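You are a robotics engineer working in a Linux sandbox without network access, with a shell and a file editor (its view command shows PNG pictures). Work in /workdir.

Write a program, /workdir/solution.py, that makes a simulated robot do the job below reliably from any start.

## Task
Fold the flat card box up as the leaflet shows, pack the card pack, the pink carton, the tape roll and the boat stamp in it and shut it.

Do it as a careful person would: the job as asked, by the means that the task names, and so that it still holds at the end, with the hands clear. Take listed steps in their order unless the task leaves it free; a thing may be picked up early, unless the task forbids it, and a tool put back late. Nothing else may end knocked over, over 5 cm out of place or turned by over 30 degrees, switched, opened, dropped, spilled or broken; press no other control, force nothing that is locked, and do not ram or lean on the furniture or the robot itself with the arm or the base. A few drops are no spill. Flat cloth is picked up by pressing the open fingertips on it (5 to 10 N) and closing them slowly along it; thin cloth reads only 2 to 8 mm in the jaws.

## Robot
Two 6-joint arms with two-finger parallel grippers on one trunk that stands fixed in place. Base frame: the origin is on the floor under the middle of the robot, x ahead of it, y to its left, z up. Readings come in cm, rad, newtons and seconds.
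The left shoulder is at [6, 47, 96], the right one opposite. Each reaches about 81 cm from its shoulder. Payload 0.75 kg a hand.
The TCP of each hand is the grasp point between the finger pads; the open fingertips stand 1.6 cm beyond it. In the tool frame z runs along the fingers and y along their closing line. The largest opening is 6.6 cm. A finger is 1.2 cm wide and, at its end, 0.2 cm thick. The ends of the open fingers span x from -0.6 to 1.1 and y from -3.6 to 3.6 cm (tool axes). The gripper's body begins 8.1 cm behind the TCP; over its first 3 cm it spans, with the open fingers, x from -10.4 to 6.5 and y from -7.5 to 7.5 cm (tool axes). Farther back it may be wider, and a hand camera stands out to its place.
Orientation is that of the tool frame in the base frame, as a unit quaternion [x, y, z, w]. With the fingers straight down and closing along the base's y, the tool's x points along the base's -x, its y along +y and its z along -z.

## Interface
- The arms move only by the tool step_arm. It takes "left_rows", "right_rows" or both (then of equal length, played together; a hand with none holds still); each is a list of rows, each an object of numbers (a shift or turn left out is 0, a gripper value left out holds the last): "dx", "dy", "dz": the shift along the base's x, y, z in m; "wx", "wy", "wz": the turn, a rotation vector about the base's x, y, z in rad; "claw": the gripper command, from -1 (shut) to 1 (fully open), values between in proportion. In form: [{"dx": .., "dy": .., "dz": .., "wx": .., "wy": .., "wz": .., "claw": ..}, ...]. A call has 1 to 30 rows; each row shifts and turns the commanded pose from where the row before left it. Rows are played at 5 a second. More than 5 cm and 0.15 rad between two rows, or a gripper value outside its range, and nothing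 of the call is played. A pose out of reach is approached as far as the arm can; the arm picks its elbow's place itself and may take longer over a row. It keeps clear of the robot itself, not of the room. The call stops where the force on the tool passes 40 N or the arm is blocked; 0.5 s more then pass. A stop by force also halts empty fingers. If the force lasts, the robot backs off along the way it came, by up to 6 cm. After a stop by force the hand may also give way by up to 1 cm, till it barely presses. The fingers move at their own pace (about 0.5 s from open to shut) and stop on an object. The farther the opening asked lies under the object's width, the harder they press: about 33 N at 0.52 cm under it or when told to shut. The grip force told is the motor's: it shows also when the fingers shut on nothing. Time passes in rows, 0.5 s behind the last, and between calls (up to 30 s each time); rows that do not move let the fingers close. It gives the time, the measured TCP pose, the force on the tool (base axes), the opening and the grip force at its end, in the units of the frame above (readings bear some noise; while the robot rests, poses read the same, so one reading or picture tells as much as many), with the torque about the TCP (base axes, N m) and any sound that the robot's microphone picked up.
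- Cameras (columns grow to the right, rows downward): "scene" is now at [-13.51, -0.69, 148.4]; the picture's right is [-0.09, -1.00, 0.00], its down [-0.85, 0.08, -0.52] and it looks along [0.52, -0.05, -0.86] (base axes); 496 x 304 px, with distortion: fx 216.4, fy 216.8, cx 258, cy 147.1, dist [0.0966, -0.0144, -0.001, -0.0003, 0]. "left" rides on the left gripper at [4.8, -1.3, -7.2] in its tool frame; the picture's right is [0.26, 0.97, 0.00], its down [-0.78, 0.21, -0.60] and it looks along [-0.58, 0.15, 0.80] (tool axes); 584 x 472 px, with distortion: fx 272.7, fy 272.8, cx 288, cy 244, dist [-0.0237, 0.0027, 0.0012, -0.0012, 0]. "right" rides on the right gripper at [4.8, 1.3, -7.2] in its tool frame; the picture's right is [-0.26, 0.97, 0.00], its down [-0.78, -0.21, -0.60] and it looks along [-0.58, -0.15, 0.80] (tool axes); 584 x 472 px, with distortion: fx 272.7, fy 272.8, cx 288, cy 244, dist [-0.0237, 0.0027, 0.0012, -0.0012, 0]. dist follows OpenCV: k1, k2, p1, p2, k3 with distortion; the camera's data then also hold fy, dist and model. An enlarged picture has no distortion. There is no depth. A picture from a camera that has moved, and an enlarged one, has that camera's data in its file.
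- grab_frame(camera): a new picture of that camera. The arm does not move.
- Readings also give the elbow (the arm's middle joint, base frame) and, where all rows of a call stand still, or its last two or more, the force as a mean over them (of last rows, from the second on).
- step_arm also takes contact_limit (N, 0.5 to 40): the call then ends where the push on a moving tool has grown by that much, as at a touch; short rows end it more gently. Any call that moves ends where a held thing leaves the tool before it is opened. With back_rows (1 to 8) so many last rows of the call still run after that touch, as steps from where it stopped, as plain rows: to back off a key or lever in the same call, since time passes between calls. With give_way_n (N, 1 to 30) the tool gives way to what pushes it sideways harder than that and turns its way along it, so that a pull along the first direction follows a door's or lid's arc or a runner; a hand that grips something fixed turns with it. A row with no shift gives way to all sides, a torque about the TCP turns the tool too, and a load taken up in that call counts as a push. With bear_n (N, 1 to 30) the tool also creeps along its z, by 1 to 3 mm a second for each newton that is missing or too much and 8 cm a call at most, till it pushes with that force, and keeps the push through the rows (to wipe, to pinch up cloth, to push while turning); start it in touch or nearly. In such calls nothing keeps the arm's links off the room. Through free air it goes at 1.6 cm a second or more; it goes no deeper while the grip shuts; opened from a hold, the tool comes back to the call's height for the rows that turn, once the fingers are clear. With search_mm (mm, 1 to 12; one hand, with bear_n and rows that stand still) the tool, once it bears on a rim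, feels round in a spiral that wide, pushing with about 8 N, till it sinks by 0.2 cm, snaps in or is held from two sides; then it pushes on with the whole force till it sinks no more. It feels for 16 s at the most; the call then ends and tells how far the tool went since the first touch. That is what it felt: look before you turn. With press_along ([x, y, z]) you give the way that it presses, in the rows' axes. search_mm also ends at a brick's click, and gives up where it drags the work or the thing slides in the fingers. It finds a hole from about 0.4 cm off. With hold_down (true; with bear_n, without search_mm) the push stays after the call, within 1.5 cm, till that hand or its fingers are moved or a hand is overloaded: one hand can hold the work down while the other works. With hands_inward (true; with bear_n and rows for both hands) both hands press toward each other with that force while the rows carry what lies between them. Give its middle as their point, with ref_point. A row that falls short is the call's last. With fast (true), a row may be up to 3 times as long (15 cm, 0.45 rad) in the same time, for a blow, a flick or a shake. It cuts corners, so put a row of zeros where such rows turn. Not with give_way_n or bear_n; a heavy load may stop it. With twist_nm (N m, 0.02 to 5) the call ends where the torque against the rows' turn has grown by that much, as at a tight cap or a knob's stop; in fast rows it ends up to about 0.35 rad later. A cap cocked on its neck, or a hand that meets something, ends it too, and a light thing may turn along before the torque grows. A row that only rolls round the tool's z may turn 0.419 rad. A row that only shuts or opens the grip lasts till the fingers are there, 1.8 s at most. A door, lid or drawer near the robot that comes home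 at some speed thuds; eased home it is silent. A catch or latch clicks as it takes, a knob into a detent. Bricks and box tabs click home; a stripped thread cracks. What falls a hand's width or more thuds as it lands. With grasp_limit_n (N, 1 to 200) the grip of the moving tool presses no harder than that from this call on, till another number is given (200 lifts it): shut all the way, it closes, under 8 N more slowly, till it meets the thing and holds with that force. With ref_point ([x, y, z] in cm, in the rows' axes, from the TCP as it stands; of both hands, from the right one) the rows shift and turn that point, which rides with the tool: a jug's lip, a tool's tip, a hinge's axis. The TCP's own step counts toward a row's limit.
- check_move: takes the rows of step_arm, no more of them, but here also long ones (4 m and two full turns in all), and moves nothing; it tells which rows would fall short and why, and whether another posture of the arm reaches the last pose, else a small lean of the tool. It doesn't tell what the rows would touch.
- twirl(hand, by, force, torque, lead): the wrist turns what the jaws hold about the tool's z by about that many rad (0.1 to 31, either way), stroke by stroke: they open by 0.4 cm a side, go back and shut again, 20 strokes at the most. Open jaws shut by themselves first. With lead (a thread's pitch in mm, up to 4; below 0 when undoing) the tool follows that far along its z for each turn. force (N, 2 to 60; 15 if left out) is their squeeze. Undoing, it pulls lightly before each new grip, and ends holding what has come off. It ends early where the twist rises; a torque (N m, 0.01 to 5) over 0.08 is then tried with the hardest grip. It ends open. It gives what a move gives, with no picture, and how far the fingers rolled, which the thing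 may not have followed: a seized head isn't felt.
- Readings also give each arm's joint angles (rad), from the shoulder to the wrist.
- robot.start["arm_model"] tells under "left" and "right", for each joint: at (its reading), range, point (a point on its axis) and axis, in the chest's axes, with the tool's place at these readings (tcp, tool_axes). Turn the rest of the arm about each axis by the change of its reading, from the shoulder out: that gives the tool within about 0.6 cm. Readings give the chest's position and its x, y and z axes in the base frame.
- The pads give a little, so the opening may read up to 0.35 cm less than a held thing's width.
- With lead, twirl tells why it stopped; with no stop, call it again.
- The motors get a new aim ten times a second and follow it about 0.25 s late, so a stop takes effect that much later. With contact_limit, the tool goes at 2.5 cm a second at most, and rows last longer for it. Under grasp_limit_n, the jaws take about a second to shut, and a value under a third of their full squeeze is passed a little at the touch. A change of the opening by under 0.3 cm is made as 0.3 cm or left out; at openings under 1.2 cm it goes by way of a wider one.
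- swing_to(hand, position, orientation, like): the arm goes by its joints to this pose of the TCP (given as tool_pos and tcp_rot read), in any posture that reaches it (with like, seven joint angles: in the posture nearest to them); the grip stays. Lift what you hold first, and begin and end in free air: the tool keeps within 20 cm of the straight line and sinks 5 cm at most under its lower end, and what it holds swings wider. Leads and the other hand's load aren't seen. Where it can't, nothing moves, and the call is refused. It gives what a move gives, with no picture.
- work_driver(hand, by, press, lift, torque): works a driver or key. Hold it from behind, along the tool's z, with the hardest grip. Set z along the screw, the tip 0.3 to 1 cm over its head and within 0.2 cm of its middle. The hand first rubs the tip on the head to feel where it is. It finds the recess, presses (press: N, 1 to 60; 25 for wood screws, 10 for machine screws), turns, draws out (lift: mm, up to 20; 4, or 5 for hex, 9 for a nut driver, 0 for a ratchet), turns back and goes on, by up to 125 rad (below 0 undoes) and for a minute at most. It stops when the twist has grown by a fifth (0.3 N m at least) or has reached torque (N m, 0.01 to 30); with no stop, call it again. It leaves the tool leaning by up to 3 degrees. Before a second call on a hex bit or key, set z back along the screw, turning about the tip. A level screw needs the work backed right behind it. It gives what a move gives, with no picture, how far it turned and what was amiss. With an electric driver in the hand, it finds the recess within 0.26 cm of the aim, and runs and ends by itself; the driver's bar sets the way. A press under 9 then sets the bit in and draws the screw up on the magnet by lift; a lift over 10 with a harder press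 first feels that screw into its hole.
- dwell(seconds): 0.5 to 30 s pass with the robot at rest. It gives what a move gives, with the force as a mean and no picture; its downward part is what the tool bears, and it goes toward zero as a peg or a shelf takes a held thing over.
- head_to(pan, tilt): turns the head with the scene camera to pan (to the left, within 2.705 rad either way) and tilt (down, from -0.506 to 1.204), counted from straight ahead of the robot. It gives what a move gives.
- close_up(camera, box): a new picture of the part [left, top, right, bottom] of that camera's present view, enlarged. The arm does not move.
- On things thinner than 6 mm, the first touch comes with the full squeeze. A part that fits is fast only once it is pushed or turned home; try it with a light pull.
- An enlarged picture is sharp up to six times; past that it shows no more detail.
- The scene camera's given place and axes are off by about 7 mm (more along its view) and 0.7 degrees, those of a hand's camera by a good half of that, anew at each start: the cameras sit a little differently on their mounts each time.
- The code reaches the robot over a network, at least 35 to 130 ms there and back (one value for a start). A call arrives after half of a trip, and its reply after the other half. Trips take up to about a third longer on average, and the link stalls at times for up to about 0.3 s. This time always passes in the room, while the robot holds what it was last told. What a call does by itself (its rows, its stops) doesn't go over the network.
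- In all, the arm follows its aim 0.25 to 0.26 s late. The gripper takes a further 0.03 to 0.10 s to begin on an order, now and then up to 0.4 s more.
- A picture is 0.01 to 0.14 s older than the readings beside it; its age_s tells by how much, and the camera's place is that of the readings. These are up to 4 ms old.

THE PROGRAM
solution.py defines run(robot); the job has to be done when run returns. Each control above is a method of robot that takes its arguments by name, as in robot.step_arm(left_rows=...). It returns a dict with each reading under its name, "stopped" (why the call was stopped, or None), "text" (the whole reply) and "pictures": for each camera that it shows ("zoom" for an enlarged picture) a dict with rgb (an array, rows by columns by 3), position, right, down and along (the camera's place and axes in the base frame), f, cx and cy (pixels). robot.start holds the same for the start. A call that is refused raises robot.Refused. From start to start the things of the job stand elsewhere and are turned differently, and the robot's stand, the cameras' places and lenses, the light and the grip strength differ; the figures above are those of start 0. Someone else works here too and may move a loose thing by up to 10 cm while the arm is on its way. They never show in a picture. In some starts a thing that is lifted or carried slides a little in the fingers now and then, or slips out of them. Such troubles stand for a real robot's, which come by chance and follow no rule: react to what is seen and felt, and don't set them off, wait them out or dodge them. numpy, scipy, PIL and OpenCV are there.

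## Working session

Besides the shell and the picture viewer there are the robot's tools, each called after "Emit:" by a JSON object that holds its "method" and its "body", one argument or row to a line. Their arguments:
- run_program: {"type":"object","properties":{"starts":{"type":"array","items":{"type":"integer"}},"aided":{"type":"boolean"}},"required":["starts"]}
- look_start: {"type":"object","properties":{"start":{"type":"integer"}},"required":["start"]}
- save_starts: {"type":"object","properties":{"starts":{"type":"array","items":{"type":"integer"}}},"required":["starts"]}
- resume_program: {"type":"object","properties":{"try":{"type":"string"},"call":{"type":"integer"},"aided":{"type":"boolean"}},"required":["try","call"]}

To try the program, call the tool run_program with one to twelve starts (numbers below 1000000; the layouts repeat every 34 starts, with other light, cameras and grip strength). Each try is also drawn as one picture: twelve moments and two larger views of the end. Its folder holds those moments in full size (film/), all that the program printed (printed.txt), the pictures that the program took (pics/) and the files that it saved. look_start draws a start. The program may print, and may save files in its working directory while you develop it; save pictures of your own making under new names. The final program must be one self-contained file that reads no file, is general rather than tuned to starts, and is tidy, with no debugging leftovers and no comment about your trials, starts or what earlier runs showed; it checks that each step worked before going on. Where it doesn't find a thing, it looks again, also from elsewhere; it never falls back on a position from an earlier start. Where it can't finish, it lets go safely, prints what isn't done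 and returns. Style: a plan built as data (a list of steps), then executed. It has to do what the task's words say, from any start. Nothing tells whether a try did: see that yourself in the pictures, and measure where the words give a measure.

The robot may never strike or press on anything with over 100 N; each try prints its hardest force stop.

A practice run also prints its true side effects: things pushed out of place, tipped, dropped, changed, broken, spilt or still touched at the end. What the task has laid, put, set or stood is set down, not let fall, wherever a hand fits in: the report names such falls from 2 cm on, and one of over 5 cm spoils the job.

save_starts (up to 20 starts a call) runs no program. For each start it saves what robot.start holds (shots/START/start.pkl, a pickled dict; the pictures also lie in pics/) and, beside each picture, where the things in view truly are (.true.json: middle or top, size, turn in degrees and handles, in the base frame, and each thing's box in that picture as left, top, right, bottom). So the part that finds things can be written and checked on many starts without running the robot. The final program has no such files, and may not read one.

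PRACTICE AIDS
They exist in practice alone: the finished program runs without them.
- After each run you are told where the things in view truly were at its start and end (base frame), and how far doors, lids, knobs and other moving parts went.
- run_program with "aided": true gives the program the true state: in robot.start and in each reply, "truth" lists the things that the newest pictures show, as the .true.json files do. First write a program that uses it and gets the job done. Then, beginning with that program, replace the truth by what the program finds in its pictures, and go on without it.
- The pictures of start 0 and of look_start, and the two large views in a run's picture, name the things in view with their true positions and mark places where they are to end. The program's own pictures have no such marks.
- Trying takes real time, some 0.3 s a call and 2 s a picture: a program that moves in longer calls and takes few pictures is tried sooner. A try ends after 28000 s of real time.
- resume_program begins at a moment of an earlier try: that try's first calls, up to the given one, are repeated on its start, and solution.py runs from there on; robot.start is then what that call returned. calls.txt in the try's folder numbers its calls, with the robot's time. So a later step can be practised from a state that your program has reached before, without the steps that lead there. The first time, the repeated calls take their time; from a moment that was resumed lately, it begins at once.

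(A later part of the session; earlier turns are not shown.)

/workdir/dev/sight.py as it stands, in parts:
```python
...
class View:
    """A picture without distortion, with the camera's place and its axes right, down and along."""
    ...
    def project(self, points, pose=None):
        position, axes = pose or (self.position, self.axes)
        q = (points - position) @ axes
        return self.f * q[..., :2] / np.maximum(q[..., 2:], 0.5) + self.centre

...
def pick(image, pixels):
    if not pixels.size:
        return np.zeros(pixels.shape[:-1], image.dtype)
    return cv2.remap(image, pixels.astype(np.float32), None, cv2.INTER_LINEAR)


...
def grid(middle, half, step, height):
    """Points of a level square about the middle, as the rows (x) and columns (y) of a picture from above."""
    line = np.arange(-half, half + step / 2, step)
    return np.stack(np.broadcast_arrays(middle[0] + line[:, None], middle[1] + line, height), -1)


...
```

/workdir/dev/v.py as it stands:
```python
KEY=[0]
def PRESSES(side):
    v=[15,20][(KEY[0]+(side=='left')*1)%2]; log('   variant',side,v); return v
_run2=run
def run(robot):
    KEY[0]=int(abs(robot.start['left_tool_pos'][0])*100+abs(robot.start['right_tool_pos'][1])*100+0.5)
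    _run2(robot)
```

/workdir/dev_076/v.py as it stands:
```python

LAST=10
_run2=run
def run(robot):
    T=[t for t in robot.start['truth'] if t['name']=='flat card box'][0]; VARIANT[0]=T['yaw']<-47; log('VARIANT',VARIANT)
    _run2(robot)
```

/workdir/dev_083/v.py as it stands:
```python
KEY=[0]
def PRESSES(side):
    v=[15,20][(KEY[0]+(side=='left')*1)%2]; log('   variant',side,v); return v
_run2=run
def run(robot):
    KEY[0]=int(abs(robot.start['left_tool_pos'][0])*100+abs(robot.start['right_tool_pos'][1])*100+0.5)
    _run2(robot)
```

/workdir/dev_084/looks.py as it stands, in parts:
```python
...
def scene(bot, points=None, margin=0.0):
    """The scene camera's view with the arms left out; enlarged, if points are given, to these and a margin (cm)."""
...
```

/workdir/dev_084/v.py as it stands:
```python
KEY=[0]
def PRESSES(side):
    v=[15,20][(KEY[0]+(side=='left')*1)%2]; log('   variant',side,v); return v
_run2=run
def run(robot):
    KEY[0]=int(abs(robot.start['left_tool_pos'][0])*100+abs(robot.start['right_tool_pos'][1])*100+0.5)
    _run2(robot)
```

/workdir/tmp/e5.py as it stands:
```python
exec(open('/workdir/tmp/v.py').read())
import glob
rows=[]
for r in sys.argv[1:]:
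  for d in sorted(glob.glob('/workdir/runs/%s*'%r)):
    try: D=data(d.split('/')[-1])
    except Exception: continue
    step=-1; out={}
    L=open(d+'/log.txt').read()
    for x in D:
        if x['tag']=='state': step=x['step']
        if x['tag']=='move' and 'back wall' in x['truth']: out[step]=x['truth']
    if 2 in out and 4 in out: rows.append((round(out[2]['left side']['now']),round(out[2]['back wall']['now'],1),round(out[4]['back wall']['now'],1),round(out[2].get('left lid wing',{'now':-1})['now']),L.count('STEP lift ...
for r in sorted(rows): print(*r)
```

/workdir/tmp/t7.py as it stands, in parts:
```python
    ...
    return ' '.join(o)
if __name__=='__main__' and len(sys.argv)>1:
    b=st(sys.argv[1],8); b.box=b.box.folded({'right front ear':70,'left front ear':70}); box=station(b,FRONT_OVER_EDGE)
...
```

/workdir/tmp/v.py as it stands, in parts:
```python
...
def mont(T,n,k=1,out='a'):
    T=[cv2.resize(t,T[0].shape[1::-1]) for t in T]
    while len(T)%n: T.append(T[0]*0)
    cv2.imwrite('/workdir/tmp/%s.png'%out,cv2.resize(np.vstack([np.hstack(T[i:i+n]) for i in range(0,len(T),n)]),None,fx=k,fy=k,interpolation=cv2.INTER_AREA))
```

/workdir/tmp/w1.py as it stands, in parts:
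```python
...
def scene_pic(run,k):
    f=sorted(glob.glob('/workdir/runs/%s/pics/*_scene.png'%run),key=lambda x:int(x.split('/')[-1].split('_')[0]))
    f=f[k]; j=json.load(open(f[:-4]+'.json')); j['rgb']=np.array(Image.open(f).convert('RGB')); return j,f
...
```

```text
truly, at the end (base frame, cm): flat card box middle [34.9, 1.4, 74.1], turned -11.0 degrees; flat card box inside top [34.9, 1.5, 74.3], turned -11.0 degrees; flat card box wall top middle [33.7, -4.9, 78.5], turned to 85.8 degrees (shut 90.0, open 0.0); flat card box front wall middle [33.7, -5.2, 76.3], turned to 89.3 degrees (shut 90.0, open 0.0); flat card box inner wall middle [33.8, -4.5, 76.4], turned to 93.2 degrees (shut 90.0, open 0.0); flat card box left front ear middle [27.9, -3.8, 76.3], turned to 89.5 degrees (shut 90.0, open 0.0); striped hand towel middle [29.0, 66.1, 75.7], its own corners [[32.5, 55.5, 74.3], [21.1, 64.1, 74.1], [29.4, 71.5, 79.1], [36.8, 68.2, 74.1]], 36% lying open; flat card box back wall middle [36.2, 8.0, 76.3], turned to 87.3 degrees (shut 90.0, open 0.0); flat card box lid flap middle [33.9, -4.1, 76.1], turned to 83.9 degrees (shut 90.0, open 0.0); flat card box left lid wing middle [27.1, 3.4, 76.5], turned to 94.4 degrees (shut 90.0, open 0.0); flat card box left side middle [26.4, 3.0, 76.3], turned to 90.2 degrees (shut 90.0, open 0.0); flat card box lid middle [35.0, 2.1, 78.1], turned to 95.7 degrees (shut 90.0, open 0.0); card box leaflet middle [68.0, 40.6, 87.3], turned -42.0 degrees; flat card box right side middle [43.4, -0.2, 76.3], turned to 90.1 degrees (shut 90.0, open 0.0); flat card box right lid wing middle [42.9, 0.4, 76.5], turned to 94.9 degrees (shut 90.0, open 0.0); goods board middle [55.9, -8.1, 74.4], turned -60.0 degrees
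truly, parts that move: flat card box right front ear turns from 90 (shut) to 0 (open) degrees: -0 at the start, -78.9 to 172 on the way, 89.5 at the end; flat card box inner wall turns from 90 (shut) to 0 (open) degrees: 0 at the start, -1.3 to 109.2 on the way, 93.2 at the end; flat card box left side turns from 90 (shut) to 0 (open) degrees: 0 at the start, 0 to 161.7 on the way, 90.2 at the end; flat card box wall top turns from 90 (shut) to 0 (open) degrees: -0 at the start, -1.2 to 98.5 on the way, 85.8 at the end; flat card box front wall turns from 90 (shut) to 0 (open) degrees: -0 at the start, -2.5 to 90.8 on the way, 89.3 at the end; flat card box back wall turns from 90 (shut) to 0 (open) degrees: -0 at the start, -0.2 to 90.7 on the way, 87.3 at the end; flat card box left front ear turns from 90 (shut) to 0 (open) degrees: -0 at the start, -78.8 to 172 on the way, 89.5 at the end; flat card box left back ear turns from 90 (shut) to 0 (open) degrees: 0 at the start, -78.9 to 172 on the way, 89.4 at the end
The box is folded, packed and shut.

start 77: the program ran to its end; ended at 2102 s after 1059 calls; force stops 1, the hardest at 40 N; side effects: none; picture: runs/085_start77/film.png
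truly, at the start (base frame, cm): flat card box middle [36.4, 10.5, 74.1], turned -53.0 degrees; card pack middle [55.4, -2.1, 75.7], turned -32.0 degrees; flat card box inside top [36.5, 10.6, 74.3], turned -53.0 degrees; pink carton middle [62.6, -7.4, 75.7], turned -43.0 degrees; tape roll middle [49.3, -9.4, 75.7], turned 144.0 degrees; boat stamp middle [56.2, -14.5, 75.7], turned -26.0 degrees; flat card box front wall middle [29.3, 5.3, 74.1], turned to -0.0 degrees (shut 90.0, open 0.0); flat card box wall top middle [27.3, 3.8, 74.1], turned to -0.0 degrees (shut 90.0, open 0.0); flat card box inner wall middle [25.3, 2.3, 74.1], turned to 0.0 degrees (shut 90.0, open 0.0); flat card box left front ear middle [22.7, 13.8, 74.1], turned to -0.0 degrees (shut 90.0, open 0.0); flat card box left side middle [30.0, 19.2, 74.1], turned to 0.0 degrees (shut 90.0, open 0.0); flat card box right front ear middle [35.6, -3.5, 74.1], turned to -0.0 degrees (shut 90.0, open 0.0); flat card box right side middle [42.8, 1.8, 74.1], turned to 0.0 degrees (shut 90.0, open 0.0); flat card box back wall middle [43.5, 15.8, 74.1], turned to -0.0 degrees (shut 90.0, open 0.0); flat card box left back ear middle [37.0, 24.4, 74.1], turned to 0.0 degrees (shut 90.0, open 0.0); flat card box right back ear middle [49.9, 7.1, 74.1], turned to 0.0 degrees (shut 90.0, open 0.0)
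truly, at the end (base frame, cm): flat card box middle [33.8, 1.3, 74.1], turned -9.0 degrees; flat card box inside top [33.8, 1.4, 74.3], turned -9.0 degrees; flat card box wall top middle [32.8, -5.0, 78.5], turned to 85.1 degrees (shut 90.0, open 0.0); flat card box front wall middle [32.8, -5.3, 76.3], turned to 89.3 degrees (shut 90.0, open 0.0); flat card box inner wall middle [32.9, -4.6, 76.4], turned to 93.9 degrees (shut 90.0, open 0.0); flat card box left front ear middle [27.0, -4.0, 76.3], turned to 89.6 degrees (shut 90.0, open 0.0); flat card box lid flap middle [32.9, -4.2, 76.2], turned to 84.2 degrees (shut 90.0, open 0.0); striped hand towel middle [29.0, 66.1, 75.7], its own corners [[32.5, 55.5, 74.3], [21.1, 64.1, 74.1], [29.4, 71.5, 79.1], [36.8, 68.2, 74.1]], 36% lying open; flat card box back wall middle [34.9, 8.0, 76.3], turned to 87.3 degrees (shut 90.0, open 0.0); flat card box left lid wing middle [26.0, 3.0, 76.6], turned to 96.7 degrees (shut 90.0, open 0.0); flat card box lid middle [33.9, 2.0, 78.2], turned to 95.4 degrees (shut 90.0, open 0.0); flat card box left side middle [25.3, 2.6, 76.3], turned to 90.3 degrees (shut 90.0, open 0.0); card box leaflet middle [67.0, 42.4, 87.3], turned -38.0 degrees; flat card box right side middle [42.4, -0.1, 76.3], turned to 89.8 degrees (shut 90.0, open 0.0); flat card box right lid wing middle [41.8, 0.5, 76.6], turned to 96.0 degrees (shut 90.0, open 0.0); goods board middle [55.1, -8.2, 74.4], turned -32.0 degrees
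truly, parts that move: flat card box front wall turns from 90 (shut) to 0 (open) degrees: -0 at the start, -3.1 to 90.8 on the way, 89.3 at the end; flat card box wall top turns from 90 (shut) to 0 (open) degrees: -0 at the start, -1.3 to 98.1 on the way, 85.1 at the end; flat card box inner wall turns from 90 (shut) to 0 (open) degrees: 0 at the start, -1.4 to 108.4 on the way, 93.9 at the end; flat card box left front ear turns from 90 (shut) to 0 (open) degrees: -0 at the start, -75.7 to 172 on the way, 89.6 at the end; flat card box left side turns from 90 (shut) to 0 (open) degrees: 0 at the start, -0.1 to 159.1 on the way, 90.3 at the end; flat card box right front ear turns from 90 (shut) to 0 (open) degrees: -0 at the start, -78.8 to 172 on the way, 89.5 at the end; flat card box right side turns from 90 (shut) to 0 (open) degrees: 0 at the start, 0 to 161.6 on the way, 89.8 at the end; flat card box back wall turns from 90 (shut) to 0 (open) degrees: -0 at the start, -0.1 to 90.6 on the way, 87.3 at the end
The box is folded, packed and shut.

start 80: the program ran to its end; ended at 2306 s after 1155 calls; force stops 1, the hardest at 40 N; side effects: none; picture: runs/085_start80/film.png
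truly, at the start (base frame, cm): flat card box middle [36.7, 11.8, 74.1], turned -21.0 degrees; card pack middle [57.0, -3.8, 75.7], turned -40.0 degrees; flat card box inside top [36.7, 12.0, 74.3], turned -21.0 degrees; pink carton middle [63.5, -10.1, 75.7], turned -51.0 degrees; tape roll middle [50.0, -10.3, 75.7], turned 136.0 degrees; boat stamp middle [56.1, -16.2, 75.7], turned -34.0 degrees; flat card box back wall middle [39.9, 20.1, 74.1], turned to -0.0 degrees (shut 90.0, open 0.0); flat card box left back ear middle [29.8, 23.9, 74.1], turned to 0.0 degrees (shut 90.0, open 0.0); flat card box lid middle [42.9, 27.8, 74.1], turned to -0.0 degrees (shut 90.0, open 0.0); flat card box left side middle [26.6, 15.8, 74.1], turned to 0.0 degrees (shut 90.0, open 0.0); flat card box right back ear middle [49.9, 16.1, 74.1], turned to 0.0 degrees (shut 90.0, open 0.0); flat card box left lid wing middle [33.8, 31.6, 74.1], turned to 0.0 degrees (shut 90.0, open 0.0); flat card box right side middle [46.8, 7.9, 74.1], turned to 0.0 degrees (shut 90.0, open 0.0); flat card box front wall middle [33.5, 3.6, 74.1], turned to -0.0 degrees (shut 90.0, open 0.0); flat card box right lid wing middle [52.1, 24.5, 74.1], turned to 0.0 degrees (shut 90.0, open 0.0); flat card box left front ear middle [23.3, 7.3, 74.1], turned to -0.0 degrees (shut 90.0, open 0.0)
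truly, at the end (base frame, cm): flat card box middle [35.1, 2.2, 74.1], turned -9.0 degrees; flat card box inside top [35.1, 2.3, 74.3], turned -9.0 degrees; flat card box wall top middle [34.1, -4.1, 78.5], turned to 82.5 degrees (shut 90.0, open 0.0); flat card box back wall middle [36.2, 8.8, 76.3], turned to 87.3 degrees (shut 90.0, open 0.0); flat card box front wall middle [34.0, -4.4, 76.3], turned to 89.4 degrees (shut 90.0, open 0.0); striped hand towel middle [29.0, 66.1, 75.7], its own corners [[32.5, 55.5, 74.3], [21.1, 64.1, 74.1], [29.4, 71.5, 79.1], [36.8, 68.2, 74.1]], 36% lying open; flat card box inner wall middle [34.2, -3.7, 76.4], turned to 96.5 degrees (shut 90.0, open 0.0); flat card box left front ear middle [28.2, -3.1, 76.3], turned to 89.5 degrees (shut 90.0, open 0.0); flat card box lid flap middle [34.2, -3.3, 76.1], turned to 84.1 degrees (shut 90.0, open 0.0); flat card box left lid wing middle [27.3, 4.0, 76.5], turned to 95.7 degrees (shut 90.0, open 0.0); flat card box left side middle [26.6, 3.5, 76.3], turned to 89.7 degrees (shut 90.0, open 0.0); flat card box lid middle [35.2, 2.8, 78.1], turned to 95.5 degrees (shut 90.0, open 0.0); card box leaflet middle [65.6, 44.1, 87.3], turned -43.0 degrees; goods board middle [55.3, -10.1, 74.4], turned -45.0 degrees; flat card box right side middle [43.7, 0.8, 76.3], turned to 89.7 degrees (shut 90.0, open 0.0); flat card box right lid wing middle [43.2, 1.4, 76.5], turned to 95.0 degrees (shut 90.0, open 0.0)
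truly, parts that move: flat card box back wall turns from 90 (shut) to 0 (open) degrees: -0 at the start, -0.2 to 90.6 on the way, 87.3 at the end; flat card box left back ear turns from 90 (shut) to 0 (open) degrees: 0 at the start, -78.8 to 172.1 on the way, 89.3 at the end; flat card box lid turns from 90 (shut) to 0 (open) degrees: -0 at the start, -4.2 to 95.5 on the way, 95.5 at the end; flat card box left side turns from 90 (shut) to 0 (open) degrees: 0 at the start, -0.1 to 161.6 on the way, 89.7 at the end; flat card box right back ear turns from 90 (shut) to 0 (open) degrees: 0 at the start, -78.9 to 172 on the way, 89.3 at the end; flat card box left lid wing turns from 90 (shut) to 0 (open) degrees: 0 at the start, -0.5 to 172 on the way, 95.7 at the end; flat card box right side turns from 90 (shut) to 0 (open) degrees: 0 at the start, 0 to 161.7 on the way, 89.7 at the end; flat card box front wall turns from 90 (shut) to 0 (open) degrees: -0 at the start, -3.2 to 90.9 on the way, 89.4 at the end
Letting go: the right hand was stopped.
The box is folded, packed and shut.

start 81: the program ran to its end; ended at 2083 s after 1046 calls; force stops 0; side effects: none; picture: runs/085_start81/film.png
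truly, at the start (base frame, cm): flat card box middle [36.5, 12.7, 74.1], turned -48.0 degrees; card pack middle [59.6, -3.9, 75.7], turned -53.0 degrees; flat card box inside top [36.6, 12.8, 74.3], turned -48.0 degrees; pink carton middle [64.5, -11.4, 75.7], turned -64.0 degrees; tape roll middle [51.4, -8.7, 75.7], turned 123.0 degrees; boat stamp middle [56.0, -15.8, 75.7], turned -47.0 degrees; flat card box front wall middle [29.9, 6.8, 74.1], turned to -0.0 degrees (shut 90.0, open 0.0); flat card box wall top middle [28.1, 5.2, 74.1], turned to -0.0 degrees (shut 90.0, open 0.0); flat card box inner wall middle [26.3, 3.5, 74.1], turned to 0.0 degrees (shut 90.0, open 0.0); flat card box left front ear middle [22.6, 14.7, 74.1], turned to -0.0 degrees (shut 90.0, open 0.0); flat card box left side middle [29.3, 20.8, 74.1], turned to 0.0 degrees (shut 90.0, open 0.0); flat card box right front ear middle [37.0, -1.3, 74.1], turned to -0.0 degrees (shut 90.0, open 0.0); flat card box right side middle [43.7, 4.7, 74.1], turned to 0.0 degrees (shut 90.0, open 0.0); flat card box back wall middle [43.1, 18.6, 74.1], turned to -0.0 degrees (shut 90.0, open 0.0); flat card box left back ear middle [35.8, 26.6, 74.1], turned to 0.0 degrees (shut 90.0, open 0.0); flat card box right back ear middle [50.2, 10.6, 74.1], turned to 0.0 degrees (shut 90.0, open 0.0)
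truly, at the end (base frame, cm): flat card box middle [34.9, 0.8, 74.1], turned -16.0 degrees; flat card box inside top [35.0, 1.0, 74.3], turned -16.0 degrees; flat card box wall top middle [33.1, -5.3, 78.5], turned to 84.9 degrees (shut 90.0, open 0.0); flat card box front wall middle [33.0, -5.6, 76.3], turned to 89.3 degrees (shut 90.0, open 0.0); flat card box inner wall middle [33.2, -4.9, 76.4], turned to 94.1 degrees (shut 90.0, open 0.0); flat card box lid flap middle [33.4, -4.5, 76.2], turned to 84.1 degrees (shut 90.0, open 0.0); striped hand towel middle [29.0, 66.1, 75.7], its own corners [[32.5, 55.5, 74.3], [21.1, 64.1, 74.1], [29.4, 71.5, 79.1], [36.8, 68.2, 74.1]], 36% lying open; flat card box left front ear middle [27.4, -3.6, 76.3], turned to 89.5 degrees (shut 90.0, open 0.0); flat card box back wall middle [36.8, 7.3, 76.3], turned to 87.3 degrees (shut 90.0, open 0.0); card box leaflet middle [63.9, 41.7, 87.3], turned -42.0 degrees; flat card box left lid wing middle [27.3, 3.6, 76.6], turned to 95.6 degrees (shut 90.0, open 0.0); flat card box left side middle [26.6, 3.3, 76.3], turned to 90.1 degrees (shut 90.0, open 0.0); flat card box lid middle [35.1, 1.5, 78.2], turned to 95.4 degrees (shut 90.0, open 0.0); flat card box right side middle [43.2, -1.6, 76.3], turned to 89.7 degrees (shut 90.0, open 0.0); flat card box right lid wing middle [42.8, -0.9, 76.6], turned to 95.2 degrees (shut 90.0, open 0.0); goods board middle [56.9, -9.6, 74.4], turned -58.0 degrees
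truly, parts that move: flat card box front wall turns from 90 (shut) to 0 (open) degrees: -0 at the start, -0.7 to 90.9 on the way, 89.3 at the end; flat card box wall top turns from 90 (shut) to 0 (open) degrees: -0 at the start, -1 to 98.3 on the way, 84.9 at the end; flat card box inner wall turns from 90 (shut) to 0 (open) degrees: 0 at the start, -1.3 to 109.2 on the way, 94.1 at the end; flat card box left front ear turns from 90 (shut) to 0 (open) degrees: -0 at the start, -78.9 to 172.1 on the way, 89.5 at the end; flat card box left side turns from 90 (shut) to 0 (open) degrees: 0 at the start, 0 to 161.5 on the way, 90.1 at the end; flat card box right front ear turns from 90 (shut) to 0 (open) degrees: -0 at the start, -78.9 to 172 on the way, 89.5 at the end; flat card box right side turns from 90 (shut) to 0 (open) degrees: 0 at the start, 0 to 161.8 on the way, 89.7 at the end; flat card box back wall turns from 90 (shut) to 0 (open) degrees: -0 at the start, -0.2 to 90.6 on the way, 87.3 at the end
The box is folded, packed and shut.

start 83: the program ran to its end; ended at 2046 s after 1051 calls; force stops 1, the hardest at 40 N; side effects: none; picture: runs/085_start83/film.png
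truly, at the start (base frame, cm): flat card box middle [36.8, 10.8, 74.1], turned -49.0 degrees; card pack middle [55.4, -4.8, 75.7], turned -14.0 degrees; flat card box inside top [36.9, 10.9, 74.3], turned -49.0 degrees; pink carton middle [64.0, -7.5, 75.7], turned -25.0 degrees; tape roll middle [52.0, -13.7, 75.7], turned 162.0 degrees; boat stamp middle [60.1, -16.3, 75.7], turned -8.0 degrees; flat card box right front ear middle [37.0, -3.3, 74.1], turned to -0.0 degrees (shut 90.0, open 0.0); flat card box right side middle [43.9, 2.6, 74.1], turned to 0.0 degrees (shut 90.0, open 0.0); goods board middle [57.2, -10.6, 74.4], turned -18.0 degrees; flat card box inner wall middle [26.4, 1.8, 74.1], turned to 0.0 degrees (shut 90.0, open 0.0); flat card box front wall middle [30.1, 5.0, 74.1], turned to -0.0 degrees (shut 90.0, open 0.0); flat card box wall top middle [28.2, 3.4, 74.1], turned to -0.0 degrees (shut 90.0, open 0.0); flat card box left front ear middle [22.9, 13.0, 74.1], turned to -0.0 degrees (shut 90.0, open 0.0); flat card box left side middle [29.7, 19.0, 74.1], turned to 0.0 degrees (shut 90.0, open 0.0); flat card box right back ear middle [50.5, 8.4, 74.1], turned to 0.0 degrees (shut 90.0, open 0.0); flat card box back wall middle [43.5, 16.6, 74.1], turned to -0.0 degrees (shut 90.0, open 0.0)
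truly, at the end (base frame, cm): flat card box middle [33.9, 1.6, 74.1], turned -7.0 degrees; flat card box inside top [33.9, 1.7, 74.3], turned -7.0 degrees; flat card box wall top middle [33.1, -4.7, 78.5], turned to 84.7 degrees (shut 90.0, open 0.0); flat card box front wall middle [33.1, -5.1, 76.3], turned to 89.3 degrees (shut 90.0, open 0.0); flat card box inner wall middle [33.2, -4.4, 76.4], turned to 94.3 degrees (shut 90.0, open 0.0); flat card box left front ear middle [27.2, -4.0, 76.3], turned to 89.5 degrees (shut 90.0, open 0.0); striped hand towel middle [29.0, 66.1, 75.7], its own corners [[32.5, 55.5, 74.3], [21.1, 64.1, 74.1], [29.4, 71.5, 79.1], [36.8, 68.2, 74.1]], 36% lying open; flat card box lid flap middle [33.2, -3.9, 76.1], turned to 84.0 degrees (shut 90.0, open 0.0); flat card box back wall middle [34.8, 8.3, 76.3], turned to 87.3 degrees (shut 90.0, open 0.0); card box leaflet middle [64.8, 42.6, 87.3], turned -36.0 degrees; flat card box left lid wing middle [26.0, 3.1, 76.5], turned to 94.0 degrees (shut 90.0, open 0.0); flat card box lid middle [34.0, 2.3, 78.1], turned to 95.5 degrees (shut 90.0, open 0.0); flat card box left side middle [25.3, 2.7, 76.3], turned to 89.7 degrees (shut 90.0, open 0.0); flat card box right side middle [42.5, 0.4, 76.3], turned to 89.7 degrees (shut 90.0, open 0.0); flat card box right lid wing middle [42.0, 1.0, 76.5], turned to 94.9 degrees (shut 90.0, open 0.0); goods board middle [57.1, -11.0, 74.4], turned -22.0 degrees
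truly, parts that move: flat card box right front ear turns from 90 (shut) to 0 (open) degrees: -0 at the start, -78.9 to 172 on the way, 89.5 at the end; flat card box right side turns from 90 (shut) to 0 (open) degrees: 0 at the start, 0 to 161.6 on the way, 89.7 at the end; flat card box inner wall turns from 90 (shut) to 0 (open) degrees: 0 at the start, -1.5 to 109.1 on the way, 94.3 at the end; flat card box front wall turns from 90 (shut) to 0 (open) degrees: -0 at the start, -3.4 to 90.7 on the way, 89.3 at the end; flat card box wall top turns from 90 (shut) to 0 (open) degrees: -0 at the start, -1.4 to 97.2 on the way, 84.7 at the end; flat card box left front ear turns from 90 (shut) to 0 (open) degrees: -0 at the start, -76.4 to 172 on the way, 89.5 at the end; flat card box left side turns from 90 (shut) to 0 (open) degrees: 0 at the start, -0.1 to 159 on the way, 89.7 at the end; flat card box right back ear turns from 90 (shut) to 0 (open) degrees: 0 at the start, -78.9 to 172 on the way, 89.7 at the end
The box is folded, packed and shut.

start 78: the program ran to its end; ended at 2461 s after 1245 calls; force stops 3, the hardest at 40 N; side effects: none; picture: runs/085_start78/film.png
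truly, at the start (base frame, cm): flat card box middle [29.2, 25.7, 74.1], turned -50.0 degrees; card pack middle [51.8, 7.4, 75.7], turned -57.0 degrees; flat card box inside top [29.3, 25.8, 74.3], turned -50.0 degrees; pink carton middle [56.2, -0.4, 75.7], turned -68.0 degrees; tape roll middle [43.2, 3.2, 75.7], turned 119.0 degrees; boat stamp middle [47.4, -4.2, 75.7], turned -51.0 degrees; goods board middle [49.1, 1.9, 74.4], turned -61.0 degrees; flat card box back wall middle [35.9, 31.3, 74.1], turned to -0.0 degrees (shut 90.0, open 0.0); flat card box right side middle [36.2, 17.4, 74.1], turned to 0.0 degrees (shut 90.0, open 0.0); flat card box right back ear middle [42.8, 23.1, 74.1], turned to 0.0 degrees (shut 90.0, open 0.0); flat card box left side middle [22.2, 33.9, 74.1], turned to 0.0 degrees (shut 90.0, open 0.0); flat card box front wall middle [22.4, 20.0, 74.1], turned to -0.0 degrees (shut 90.0, open 0.0); flat card box right front ear middle [29.2, 11.6, 74.1], turned to -0.0 degrees (shut 90.0, open 0.0); flat card box left back ear middle [28.9, 39.5, 74.1], turned to 0.0 degrees (shut 90.0, open 0.0); flat card box lid middle [42.3, 36.7, 74.1], turned to -0.0 degrees (shut 90.0, open 0.0); flat card box wall top middle [20.5, 18.4, 74.1], turned to -0.0 degrees (shut 90.0, open 0.0)
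truly, at the end (base frame, cm): flat card box middle [43.8, 24.6, 74.1], turned -16.0 degrees; flat card box left lid wing middle [36.2, 27.3, 76.6], turned to 95.6 degrees (shut 90.0, open 0.0); flat card box left back ear middle [39.6, 32.4, 76.3], turned to 89.3 degrees (shut 90.0, open 0.0); flat card box left side middle [35.5, 27.0, 76.3], turned to 89.7 degrees (shut 90.0, open 0.0); flat card box lid middle [44.0, 25.3, 78.2], turned to 94.8 degrees (shut 90.0, open 0.0); flat card box back wall middle [45.7, 31.1, 76.3], turned to 87.2 degrees (shut 90.0, open 0.0); flat card box wall top middle [42.1, 18.5, 78.5], turned to 83.2 degrees (shut 90.0, open 0.0); flat card box lid flap middle [42.3, 19.3, 76.3], turned to 84.7 degrees (shut 90.0, open 0.0); flat card box inner wall middle [42.2, 18.9, 76.4], turned to 95.8 degrees (shut 90.0, open 0.0); flat card box front wall middle [42.0, 18.2, 76.3], turned to 89.4 degrees (shut 90.0, open 0.0); flat card box right lid wing middle [51.7, 22.9, 76.6], turned to 95.5 degrees (shut 90.0, open 0.0); flat card box right side middle [52.2, 22.3, 76.3], turned to 89.7 degrees (shut 90.0, open 0.0); card box leaflet middle [56.2, 57.2, 87.3], turned -56.0 degrees
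truly, parts that move: flat card box back wall turns from 90 (shut) to 0 (open) degrees: -0 at the start, -0.1 to 90.6 on the way, 87.2 at the end; flat card box right side turns from 90 (shut) to 0 (open) degrees: 0 at the start, 0 to 161 on the way, 89.7 at the end; flat card box right back ear turns from 90 (shut) to 0 (open) degrees: 0 at the start, -78.8 to 172.1 on the way, 89.3 at the end; flat card box left side turns from 90 (shut) to 0 (open) degrees: 0 at the start, -0.1 to 159.5 on the way, 89.7 at the end; flat card box front wall turns from 90 (shut) to 0 (open) degrees: -0 at the start, -1.1 to 90.8 on the way, 89.4 at the end; flat card box right front ear turns from 90 (shut) to 0 (open) degrees: -0 at the start, -72.3 to 172 on the way, 89.5 at the end; flat card box left back ear turns from 90 (shut) to 0 (open) degrees: 0 at the start, -76.7 to 172.1 on the way, 89.3 at the end; flat card box lid turns from 90 (shut) to 0 (open) degrees: -0 at the start, -11 to 94.8 on the way, 94.8 at the end
Letting go: the hands were stopped.
Letting go: the hands were stopped.
The box is folded, packed and shut.

start 98: the program ran to its end; ended at 2481 s after 1270 calls; force stops 3, the hardest at 40 N; side effects: none; picture: runs/085_start98/film.png
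truly, at the start (base frame, cm): flat card box middle [27.9, 27.4, 74.1], turned -41.0 degrees; card pack middle [52.9, 6.5, 75.7], turned -70.0 degrees; flat card box inside top [28.0, 27.6, 74.3], turned -41.0 degrees; pink carton middle [55.3, -2.2, 75.7], turned -81.0 degrees; tape roll middle [43.6, 4.4, 75.7], turned 106.0 degrees; boat stamp middle [45.9, -3.8, 75.7], turned -64.0 degrees; goods board middle [49.0, 1.7, 74.4], turned -74.0 degrees; flat card box right lid wing middle [46.7, 34.1, 74.1], turned to 0.0 degrees (shut 90.0, open 0.0); flat card box right back ear middle [41.7, 26.9, 74.1], turned to 0.0 degrees (shut 90.0, open 0.0); flat card box lid middle [39.1, 40.3, 74.1], turned to -0.0 degrees (shut 90.0, open 0.0); flat card box right front ear middle [30.0, 13.5, 74.1], turned to -0.0 degrees (shut 90.0, open 0.0); flat card box back wall middle [33.7, 34.1, 74.1], turned to -0.0 degrees (shut 90.0, open 0.0); flat card box lid flap middle [44.3, 46.2, 74.1], turned to 0.0 degrees (shut 90.0, open 0.0); flat card box right side middle [36.0, 20.3, 74.1], turned to 0.0 degrees (shut 90.0, open 0.0); flat card box left lid wing middle [31.9, 47.0, 74.1], turned to 0.0 degrees (shut 90.0, open 0.0); flat card box left back ear middle [25.5, 41.1, 74.1], turned to 0.0 degrees (shut 90.0, open 0.0)
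truly, at the end (base frame, cm): flat card box middle [43.9, 22.7, 74.1], turned -14.0 degrees; flat card box inside top [44.0, 22.9, 74.3], turned -14.0 degrees; flat card box left back ear middle [39.4, 30.3, 76.3], turned to 90.6 degrees (shut 90.0, open 0.0); flat card box left lid wing middle [36.2, 25.1, 76.6], turned to 95.3 degrees (shut 90.0, open 0.0); flat card box left side middle [35.5, 24.8, 76.3], turned to 89.7 degrees (shut 90.0, open 0.0); flat card box back wall middle [45.6, 29.3, 76.3], turned to 87.4 degrees (shut 90.0, open 0.0); flat card box lid middle [44.1, 23.4, 78.2], turned to 95.2 degrees (shut 90.0, open 0.0); flat card box left front ear middle [36.6, 18.0, 76.3], turned to 89.5 degrees (shut 90.0, open 0.0); flat card box wall top middle [42.4, 16.5, 78.5], turned to 84.3 degrees (shut 90.0, open 0.0); flat card box lid flap middle [42.6, 17.3, 76.2], turned to 84.4 degrees (shut 90.0, open 0.0); flat card box inner wall middle [42.5, 16.9, 76.4], turned to 94.7 degrees (shut 90.0, open 0.0); flat card box front wall middle [42.3, 16.2, 76.3], turned to 89.3 degrees (shut 90.0, open 0.0); flat card box right lid wing middle [51.9, 21.2, 76.6], turned to 94.2 degrees (shut 90.0, open 0.0); flat card box right side middle [52.3, 20.6, 76.3], turned to 89.7 degrees (shut 90.0, open 0.0); card box leaflet middle [58.3, 58.3, 87.3], turned -40.0 degrees
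truly, parts that move: flat card box right lid wing turns from 90 (shut) to 0 (open) degrees: 0 at the start, -0.1 to 172 on the way, 94.2 at the end; flat card box right back ear turns from 90 (shut) to 0 (open) degrees: 0 at the start, -78.8 to 172 on the way, 90.7 at the end; flat card box lid turns from 90 (shut) to 0 (open) degrees: -0 at the start, -7.2 to 95.2 on the way, 95.2 at the end; flat card box right front ear turns from 90 (shut) to 0 (open) degrees: -0 at the start, -75 to 172 on the way, 89.7 at the end; flat card box back wall turns from 90 (shut) to 0 (open) degrees: -0 at the start, -0.2 to 90.6 on the way, 87.4 at the end; flat card box lid flap turns from 90 (shut) to 0 (open) degrees: 0 at the start, -13.6 to 119.9 on the way, 84.4 at the end; flat card box right side turns from 90 (shut) to 0 (open) degrees: 0 at the start, 0 to 161.4 on the way, 89.7 at the end; flat card box left lid wing turns from 90 (shut) to 0 (open) degrees: 0 at the start, -0.2 to 172 on the way, 95.3 at the end
Letting go: the hands were stopped.
Letting go: the hands were stopped.
The box is folded, packed and shut.
```

```bash
cd /workdir; rm -rf dev_085; cp -r dev dev_085; python3 tmp/e5.py 085; for s in 70 71 73 74 80 78 98; do echo "== $s"; grep -n -B3 -A1 "TROUBLE" runs/085_start$s/log.txt | grep -v confirm | cut -c1-170 | head -32; done; grep -h "board 0" runs/085_start71/log.txt | tr '\n' ' ' | cut -c1-1500
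```

```text
19 0.2 0.1 1 1 1 085_start71
20 -0.3 0.0 2 1 1 085_start83
20 -0.2 0.0 2 1 1 085_start68
20 0.2 0.1 2 1 1 085_start74
20 0.2 0.2 2 1 1 085_start78
21 0.1 0.3 1 1 1 085_start73
21 0.2 0.2 2 1 1 085_start98
21 0.2 0.4 2 1 1 085_start81
21 0.4 0.3 2 1 1 085_start77
21 0.5 0.4 2 1 1 085_start76
21 0.7 0.3 2 1 1 085_start80
22 0.9 0.7 2 1 1 085_start70
== 70
141-   good 858 card pack 0.96 [51.4 -9.7 74.9] 306 err [0.5 0.1 0. ] 1
142-   good 858 card pack 0.58 [51.1 -9.4 74.9] 306 err [0.2 0.4 0. ] 1
143-   STOP 865 stopped in row 16 (right hand): the held thing left the tool; the commanded pose is now th
144:  TROUBLE the right hand was stopped
145-  look 875 0.70 [35.  2.] -15 err [0.4 0.2] -0 
--
151-   good 881 card pack 0.96 [37.6 -1.  74.3] 336 err [ 0.5  0.2 -0. ] 1
152-   good 881 card pack 0.90 [37.5 -1.  74.3] 336 err [ 0.4  0.2 -0. ] 1
153-   STOP 885 stopped in row 2 (right hand): the force on the tool passed its limit at 45 N (the reading
154:  TROUBLE the right hand was stopped
155-  look 895 0.64 [34.9  1.3] -17 err [0.4 0.1] -1 
--
161-   good 901 card pack 0.96 [37.6 -1.4 74.3] 333 err [ 0.6  0.3 -0. ] -1
162-   good 901 card pack 0.78 [37.4 -1.5 74.3] 336 err [ 0.4  0.2 -0. ] 2
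164:  TROUBLE the box has moved
165-  look 931 0.64 [34.8 -0. ] -19 err [0.4 0.2] 0 
== 71
197-   board 0.30 [ 48.5  -16.25  74.  ] 138
198-   drag [8.25 7.25 0.  ] -6.0 [0.08 0.   0.  ] ((1.5, 0, 6, 3, 0), None)
199-   board 0.19 [57. -9. 74.] 138
200:  TROUBLE the board with the goods is not to be seen
201-  look 1096 0.75 [35.2  1. ] -14 err [ 0.5 -0.2] 0 
202-STEP put the board back 1096
203-   cost 0.00
204-   board 0.19 [57. -9. 74.] 138
205:  TROUBLE the board with the goods is not to be seen
206-  look 1100 0.75 [35.2  1. ] -14 err [ 0.5 -0.2] 0 
207-STEP put the board back 1100
208-   cost 0.00
209-   board 0.19 [57. -9. 74.] 138
210:  TROUBLE the board with the goods is not to be seen
211-  look 1104 0.75 [35.2  1. ] -14 err [ 0.5 -0.2] 0 
212-STEP put the board back 1104
213-   cost 0.00
214-   board 0.19 [57. -9. 74.] 138
215:  TROUBLE the board with the goods is not to be seen
216-  look 1108 0.76 [35.2  1. ] -14 err [ 0.5 -0.2] 0 
217-STEP put the board back 1108
218-   cost 0.00
219-   board 0.19 [57. -9. 74.] 138
220:  TROUBLE the board with the goods is not to be seen
221-  look 1112 0.76 [35.2  1. ] -14 err [ 0.5 -0.2] 0 
222-STEP put the board back 1112
223-   cost 0.00
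224-   board 0.19 [57. -9. 74.] 138
225:  TROUBLE the board with the goods is not to be seen
226-  look 1116 0.76 [35.2  1. ] -14 err [ 0.5 -0.2] 0 
227:  TROUBLE every try to put the board back has failed
228-end 2252 cpu 188 {'step_arm': (814, 1628), 'head_to': (1, 1), 'grab_frame': (206, 243), 'close_up': (95, 68)}
== 73
32-   cost 0.37 [0.27 0.1  0.  ] ((3, 15, 25, 15, 1), (3, -4, 15, 225, 45))
34-   STOP 220 stopped in row 1 (left hand): the force on the tool passed its limit at 40 N (the readings
35:  TROUBLE the left hand was stopped
36-  look 237 0.77 [34.9  6.3] -57 err [0.1 0.3] 0 rs:91 ls:91 lfe:-39 lbe:-40
== 74
80-   cost 0.31 [0.04 0.27 0.  ] ((4, 0, 20, 1), (0, 2, 30, 90, 180))
82-   STOP 552 stopped in row 2 (right hand): the force on the tool passed its limit at 46 N (the reading
83:  TROUBLE the right hand was stopped
84-  look 569 0.73 [34.1  2.8] -19 err [0.7 0.3] 1 fw:48 iw:2 rs:91 ls:90
== 80
54-   cost 0.75 [0.7  0.05 0.  ] ((0, 0, 1), (5, 10, 0, 0, 45))
56-   STOP 382 stopped in row 3 (right hand): the force on the tool passed its limit at 40 N (the reading
57:  TROUBLE the right hand was stopped
58-  look 399 0.72 [38.4 11.6] 39 err [0.2 0.3] -0 rs:84 ls:85 lfe:-59
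== 78
25-  bring [32.6   5.73] -52 cost 0.02
27-   STOP 83 stopped in row 4 (left hand): the force on the tool passed its limit at 40 N (the readings
28:  TROUBLE the hands were stopped
29-  look 92 0.66 [29.3 24.4] -50 err [-0.4  0.1] -0 rs:0 ls:-1
30-  bring [32.6   5.73] -52 cost 0.02
32-   STOP 101 stopped in row 4 (left hand): the force on the tool passed its limit at 40 N (the readings
33:  TROUBLE the hands were stopped
34-  look 110 0.66 [29.7 23.1] -51 err [-0.5  0.1] 0 rs:0 ls:-2
== 98
24-  bring [32.67  5.8 ] -52 cost 0.02
26-   STOP 88 stopped in row 3 (left hand): the force on the tool passed its limit at 40 N (the readings
27:  TROUBLE the hands were stopped
28-  look 97 0.70 [27.8 26.3] -41 err [-0.3  0. ] 1 rs:0 ls:0
29-  bring [32.67  5.8 ] -52 cost 0.02
31-   STOP 106 stopped in row 3 (left hand): the force on the tool passed its limit at 40 N (the readings
32:  TROUBLE the hands were stopped
33-  look 115 0.70 [28.2 25.2] -42 err [-0.3  0. ] 1 rs:0 ls:-1
   board 0.29 [56.75 -9.   74.  ] 132    board 0.28 [57.  -9.5 74. ] 134    board 0.27 [57.  -9.5 74. ] 134    board 0.28 [57.  -9.5 74. ] 134    board 0.27 [57.  -9.5 74. ] 134    board 0.27 [57.  -9.5 74. ] 134    board 0.28 [57.  -9.5 74. ] 134    board 0.31 [ 48.25 -16.25  74.  ] 140    board 0.31 [ 48.25 -16.25  74.  ] 140    board 0.33 [ 48.5  -16.25  74.  ] 138    board 0.33 [ 48.5  -16.25  74.  ] 138    board 0.31 [ 48.5  -16.25  74.  ] 138    board 0.31 [ 48.5  -16.25  74.  ] 138    board 0.34 [ 48.5  -16.25  74.  ] 138    board 0.34 [ 48.5  -16.25  74.  ] 138    board 0.30 [ 48.5  -16.25  74.  ] 138    board 0.29 [ 48.5  -16.25  74.  ] 138    board 0.30 [ 48.5  -16.25  74.  ] 138    board 0.30 [ 48.5  -16.25  74.  ] 138    board 0.30 [ 48.5  -16.25  74.  ] 138    board 0.30 [ 48.5  -16.25  74.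  ] 138    board 0.19 [57. -9. 74.] 138    board 0.19 [57. -9. 74.] 138    board 0.19 [57. -9. 74.] 138    board 0.19 [57. -9. 74.] 138    board 0.19 [57. -9. 74.] 138    board 0.19 [57. -9. 74.] 138 
```

```bash
cd /workdir; for d in runs/085_*; do echo $d $(grep STEP $d/log.txt | sed 's/ [0-9]*$//; s/STEP //' | uniq -c | awk '$1>1' | tr -s ' ' | tr '\n' ';') "| minboard" $(grep -o "board 0\.[0-9]*" $d/log.txt | sort | head -1) "first" $(grep -o "board 0\.[0-9]*" $d/log.txt | head -1); done
```

```text
runs/085_start68 | minboard board 0.37 first board 0.42
runs/085_start70 4 pack the card pack; | minboard board 0.40 first board 0.40
runs/085_start71 6 put the board back; | minboard board 0.19 first board 0.29
runs/085_start73 | minboard board 0.52 first board 0.52
runs/085_start74 2 roll the front wall and lock its tabs; | minboard board 0.54 first board 0.55
runs/085_start76 | minboard board 0.54 first board 0.56
runs/085_start77 | minboard board 0.49 first board 0.51
runs/085_start78 | minboard board 0.45 first board 0.51
runs/085_start80 2 fold in the left front ear; | minboard board 0.51 first board 0.51
runs/085_start81 | minboard board 0.48 first board 0.52
runs/085_start83 | minboard board 0.58 first board 0.60
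runs/085_start98 | minboard board 0.51 first board 0.58
```

```bash
cd /workdir; ls runs/085_start71/pics | tail -8; cat > tmp/b1.py <<'E'
exec(open('/workdir/tmp/v.py').read())
import glob
from PIL import Image
def load(f):
    j=json.load(open(f.replace('.png','.json'))); return f,j
fs=sorted(glob.glob('/workdir/runs/085_start71/pics/*scene.png'),key=os.path.getmtime)
print(fs[-1]); print(open(fs[-1].replace('.png','.json')).read()[:600])
E
python3 tmp/b1.py
```

```text
984_zoom.json
984_zoom.png
992_zoom.json
992_zoom.png
993_left.json
993_left.png
994_right.json
994_right.png
/workdir/runs/085_start71/pics/1039_scene.png
{"position": [-13.15, 0.9, 148.81], "right": [0.1191, -0.9929, 0.0], "down": [-0.8195, -0.0983, -0.5645], "along": [0.5605, 0.0672, -0.8254], "f": 189.5, "cx": 258.0, "cy": 147.1, "fy": 189.8, "dist": [0.0966, -0.0144, -0.001, -0.0003, 0], "model": "radial", "age_s": 0.129}
```

```bash
cd /workdir; cat > tmp/b1.py <<'E'
exec(open('/workdir/tmp/v.py').read())
import glob
def pic(f):
    j=json.load(open(f.replace('.png','.json'))); j['rgb']=cv2.imread(f)[...,::-1]; return j
def scenes(run): return sorted(glob.glob('/workdir/runs/%s/pics/*_scene.png'%run),key=lambda f:int(os.path.basename(f).split('_')[0]))
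if __name__=='__main__' and len(sys.argv)>1:
    fs=scenes(sys.argv[1]); T=[]
    for f in (fs[2],fs[-1]):
        v=View(pic(f)); cells=grid((50,-5),25,0.1,74.6)[::-1,::-1]; px=v.project(cells)
        T+= [pick(v.rgb,px)[...,::-1].astype(np.uint8), cv2.cvtColor(np.uint8(np.clip(pick(v.warm,px)*200,0,255)),cv2.COLOR_GRAY2BGR)]
        print(f,v.table,np.percentile(pick(v.warm,v.project(grid((57,-9),5,0.5,74.9))),[10,50,90]),pick(v.rgb,v.project(grid((57,-9),5,0.5,74.9))).mean((0,1)))
    mont(T,2,0.8)
E
python3 tmp/b1.py 085_start71
```

```text
/workdir/runs/085_start71/pics/010_scene.png [190.46 186.36 178.69] [0.13 0.66 0.87] [235.63 215.27 170.92]
/workdir/runs/085_start71/pics/1169_scene.png [190.91 186.77 179.56] [0.34 0.5  0.66] [252.84 248.45 188.81]
```

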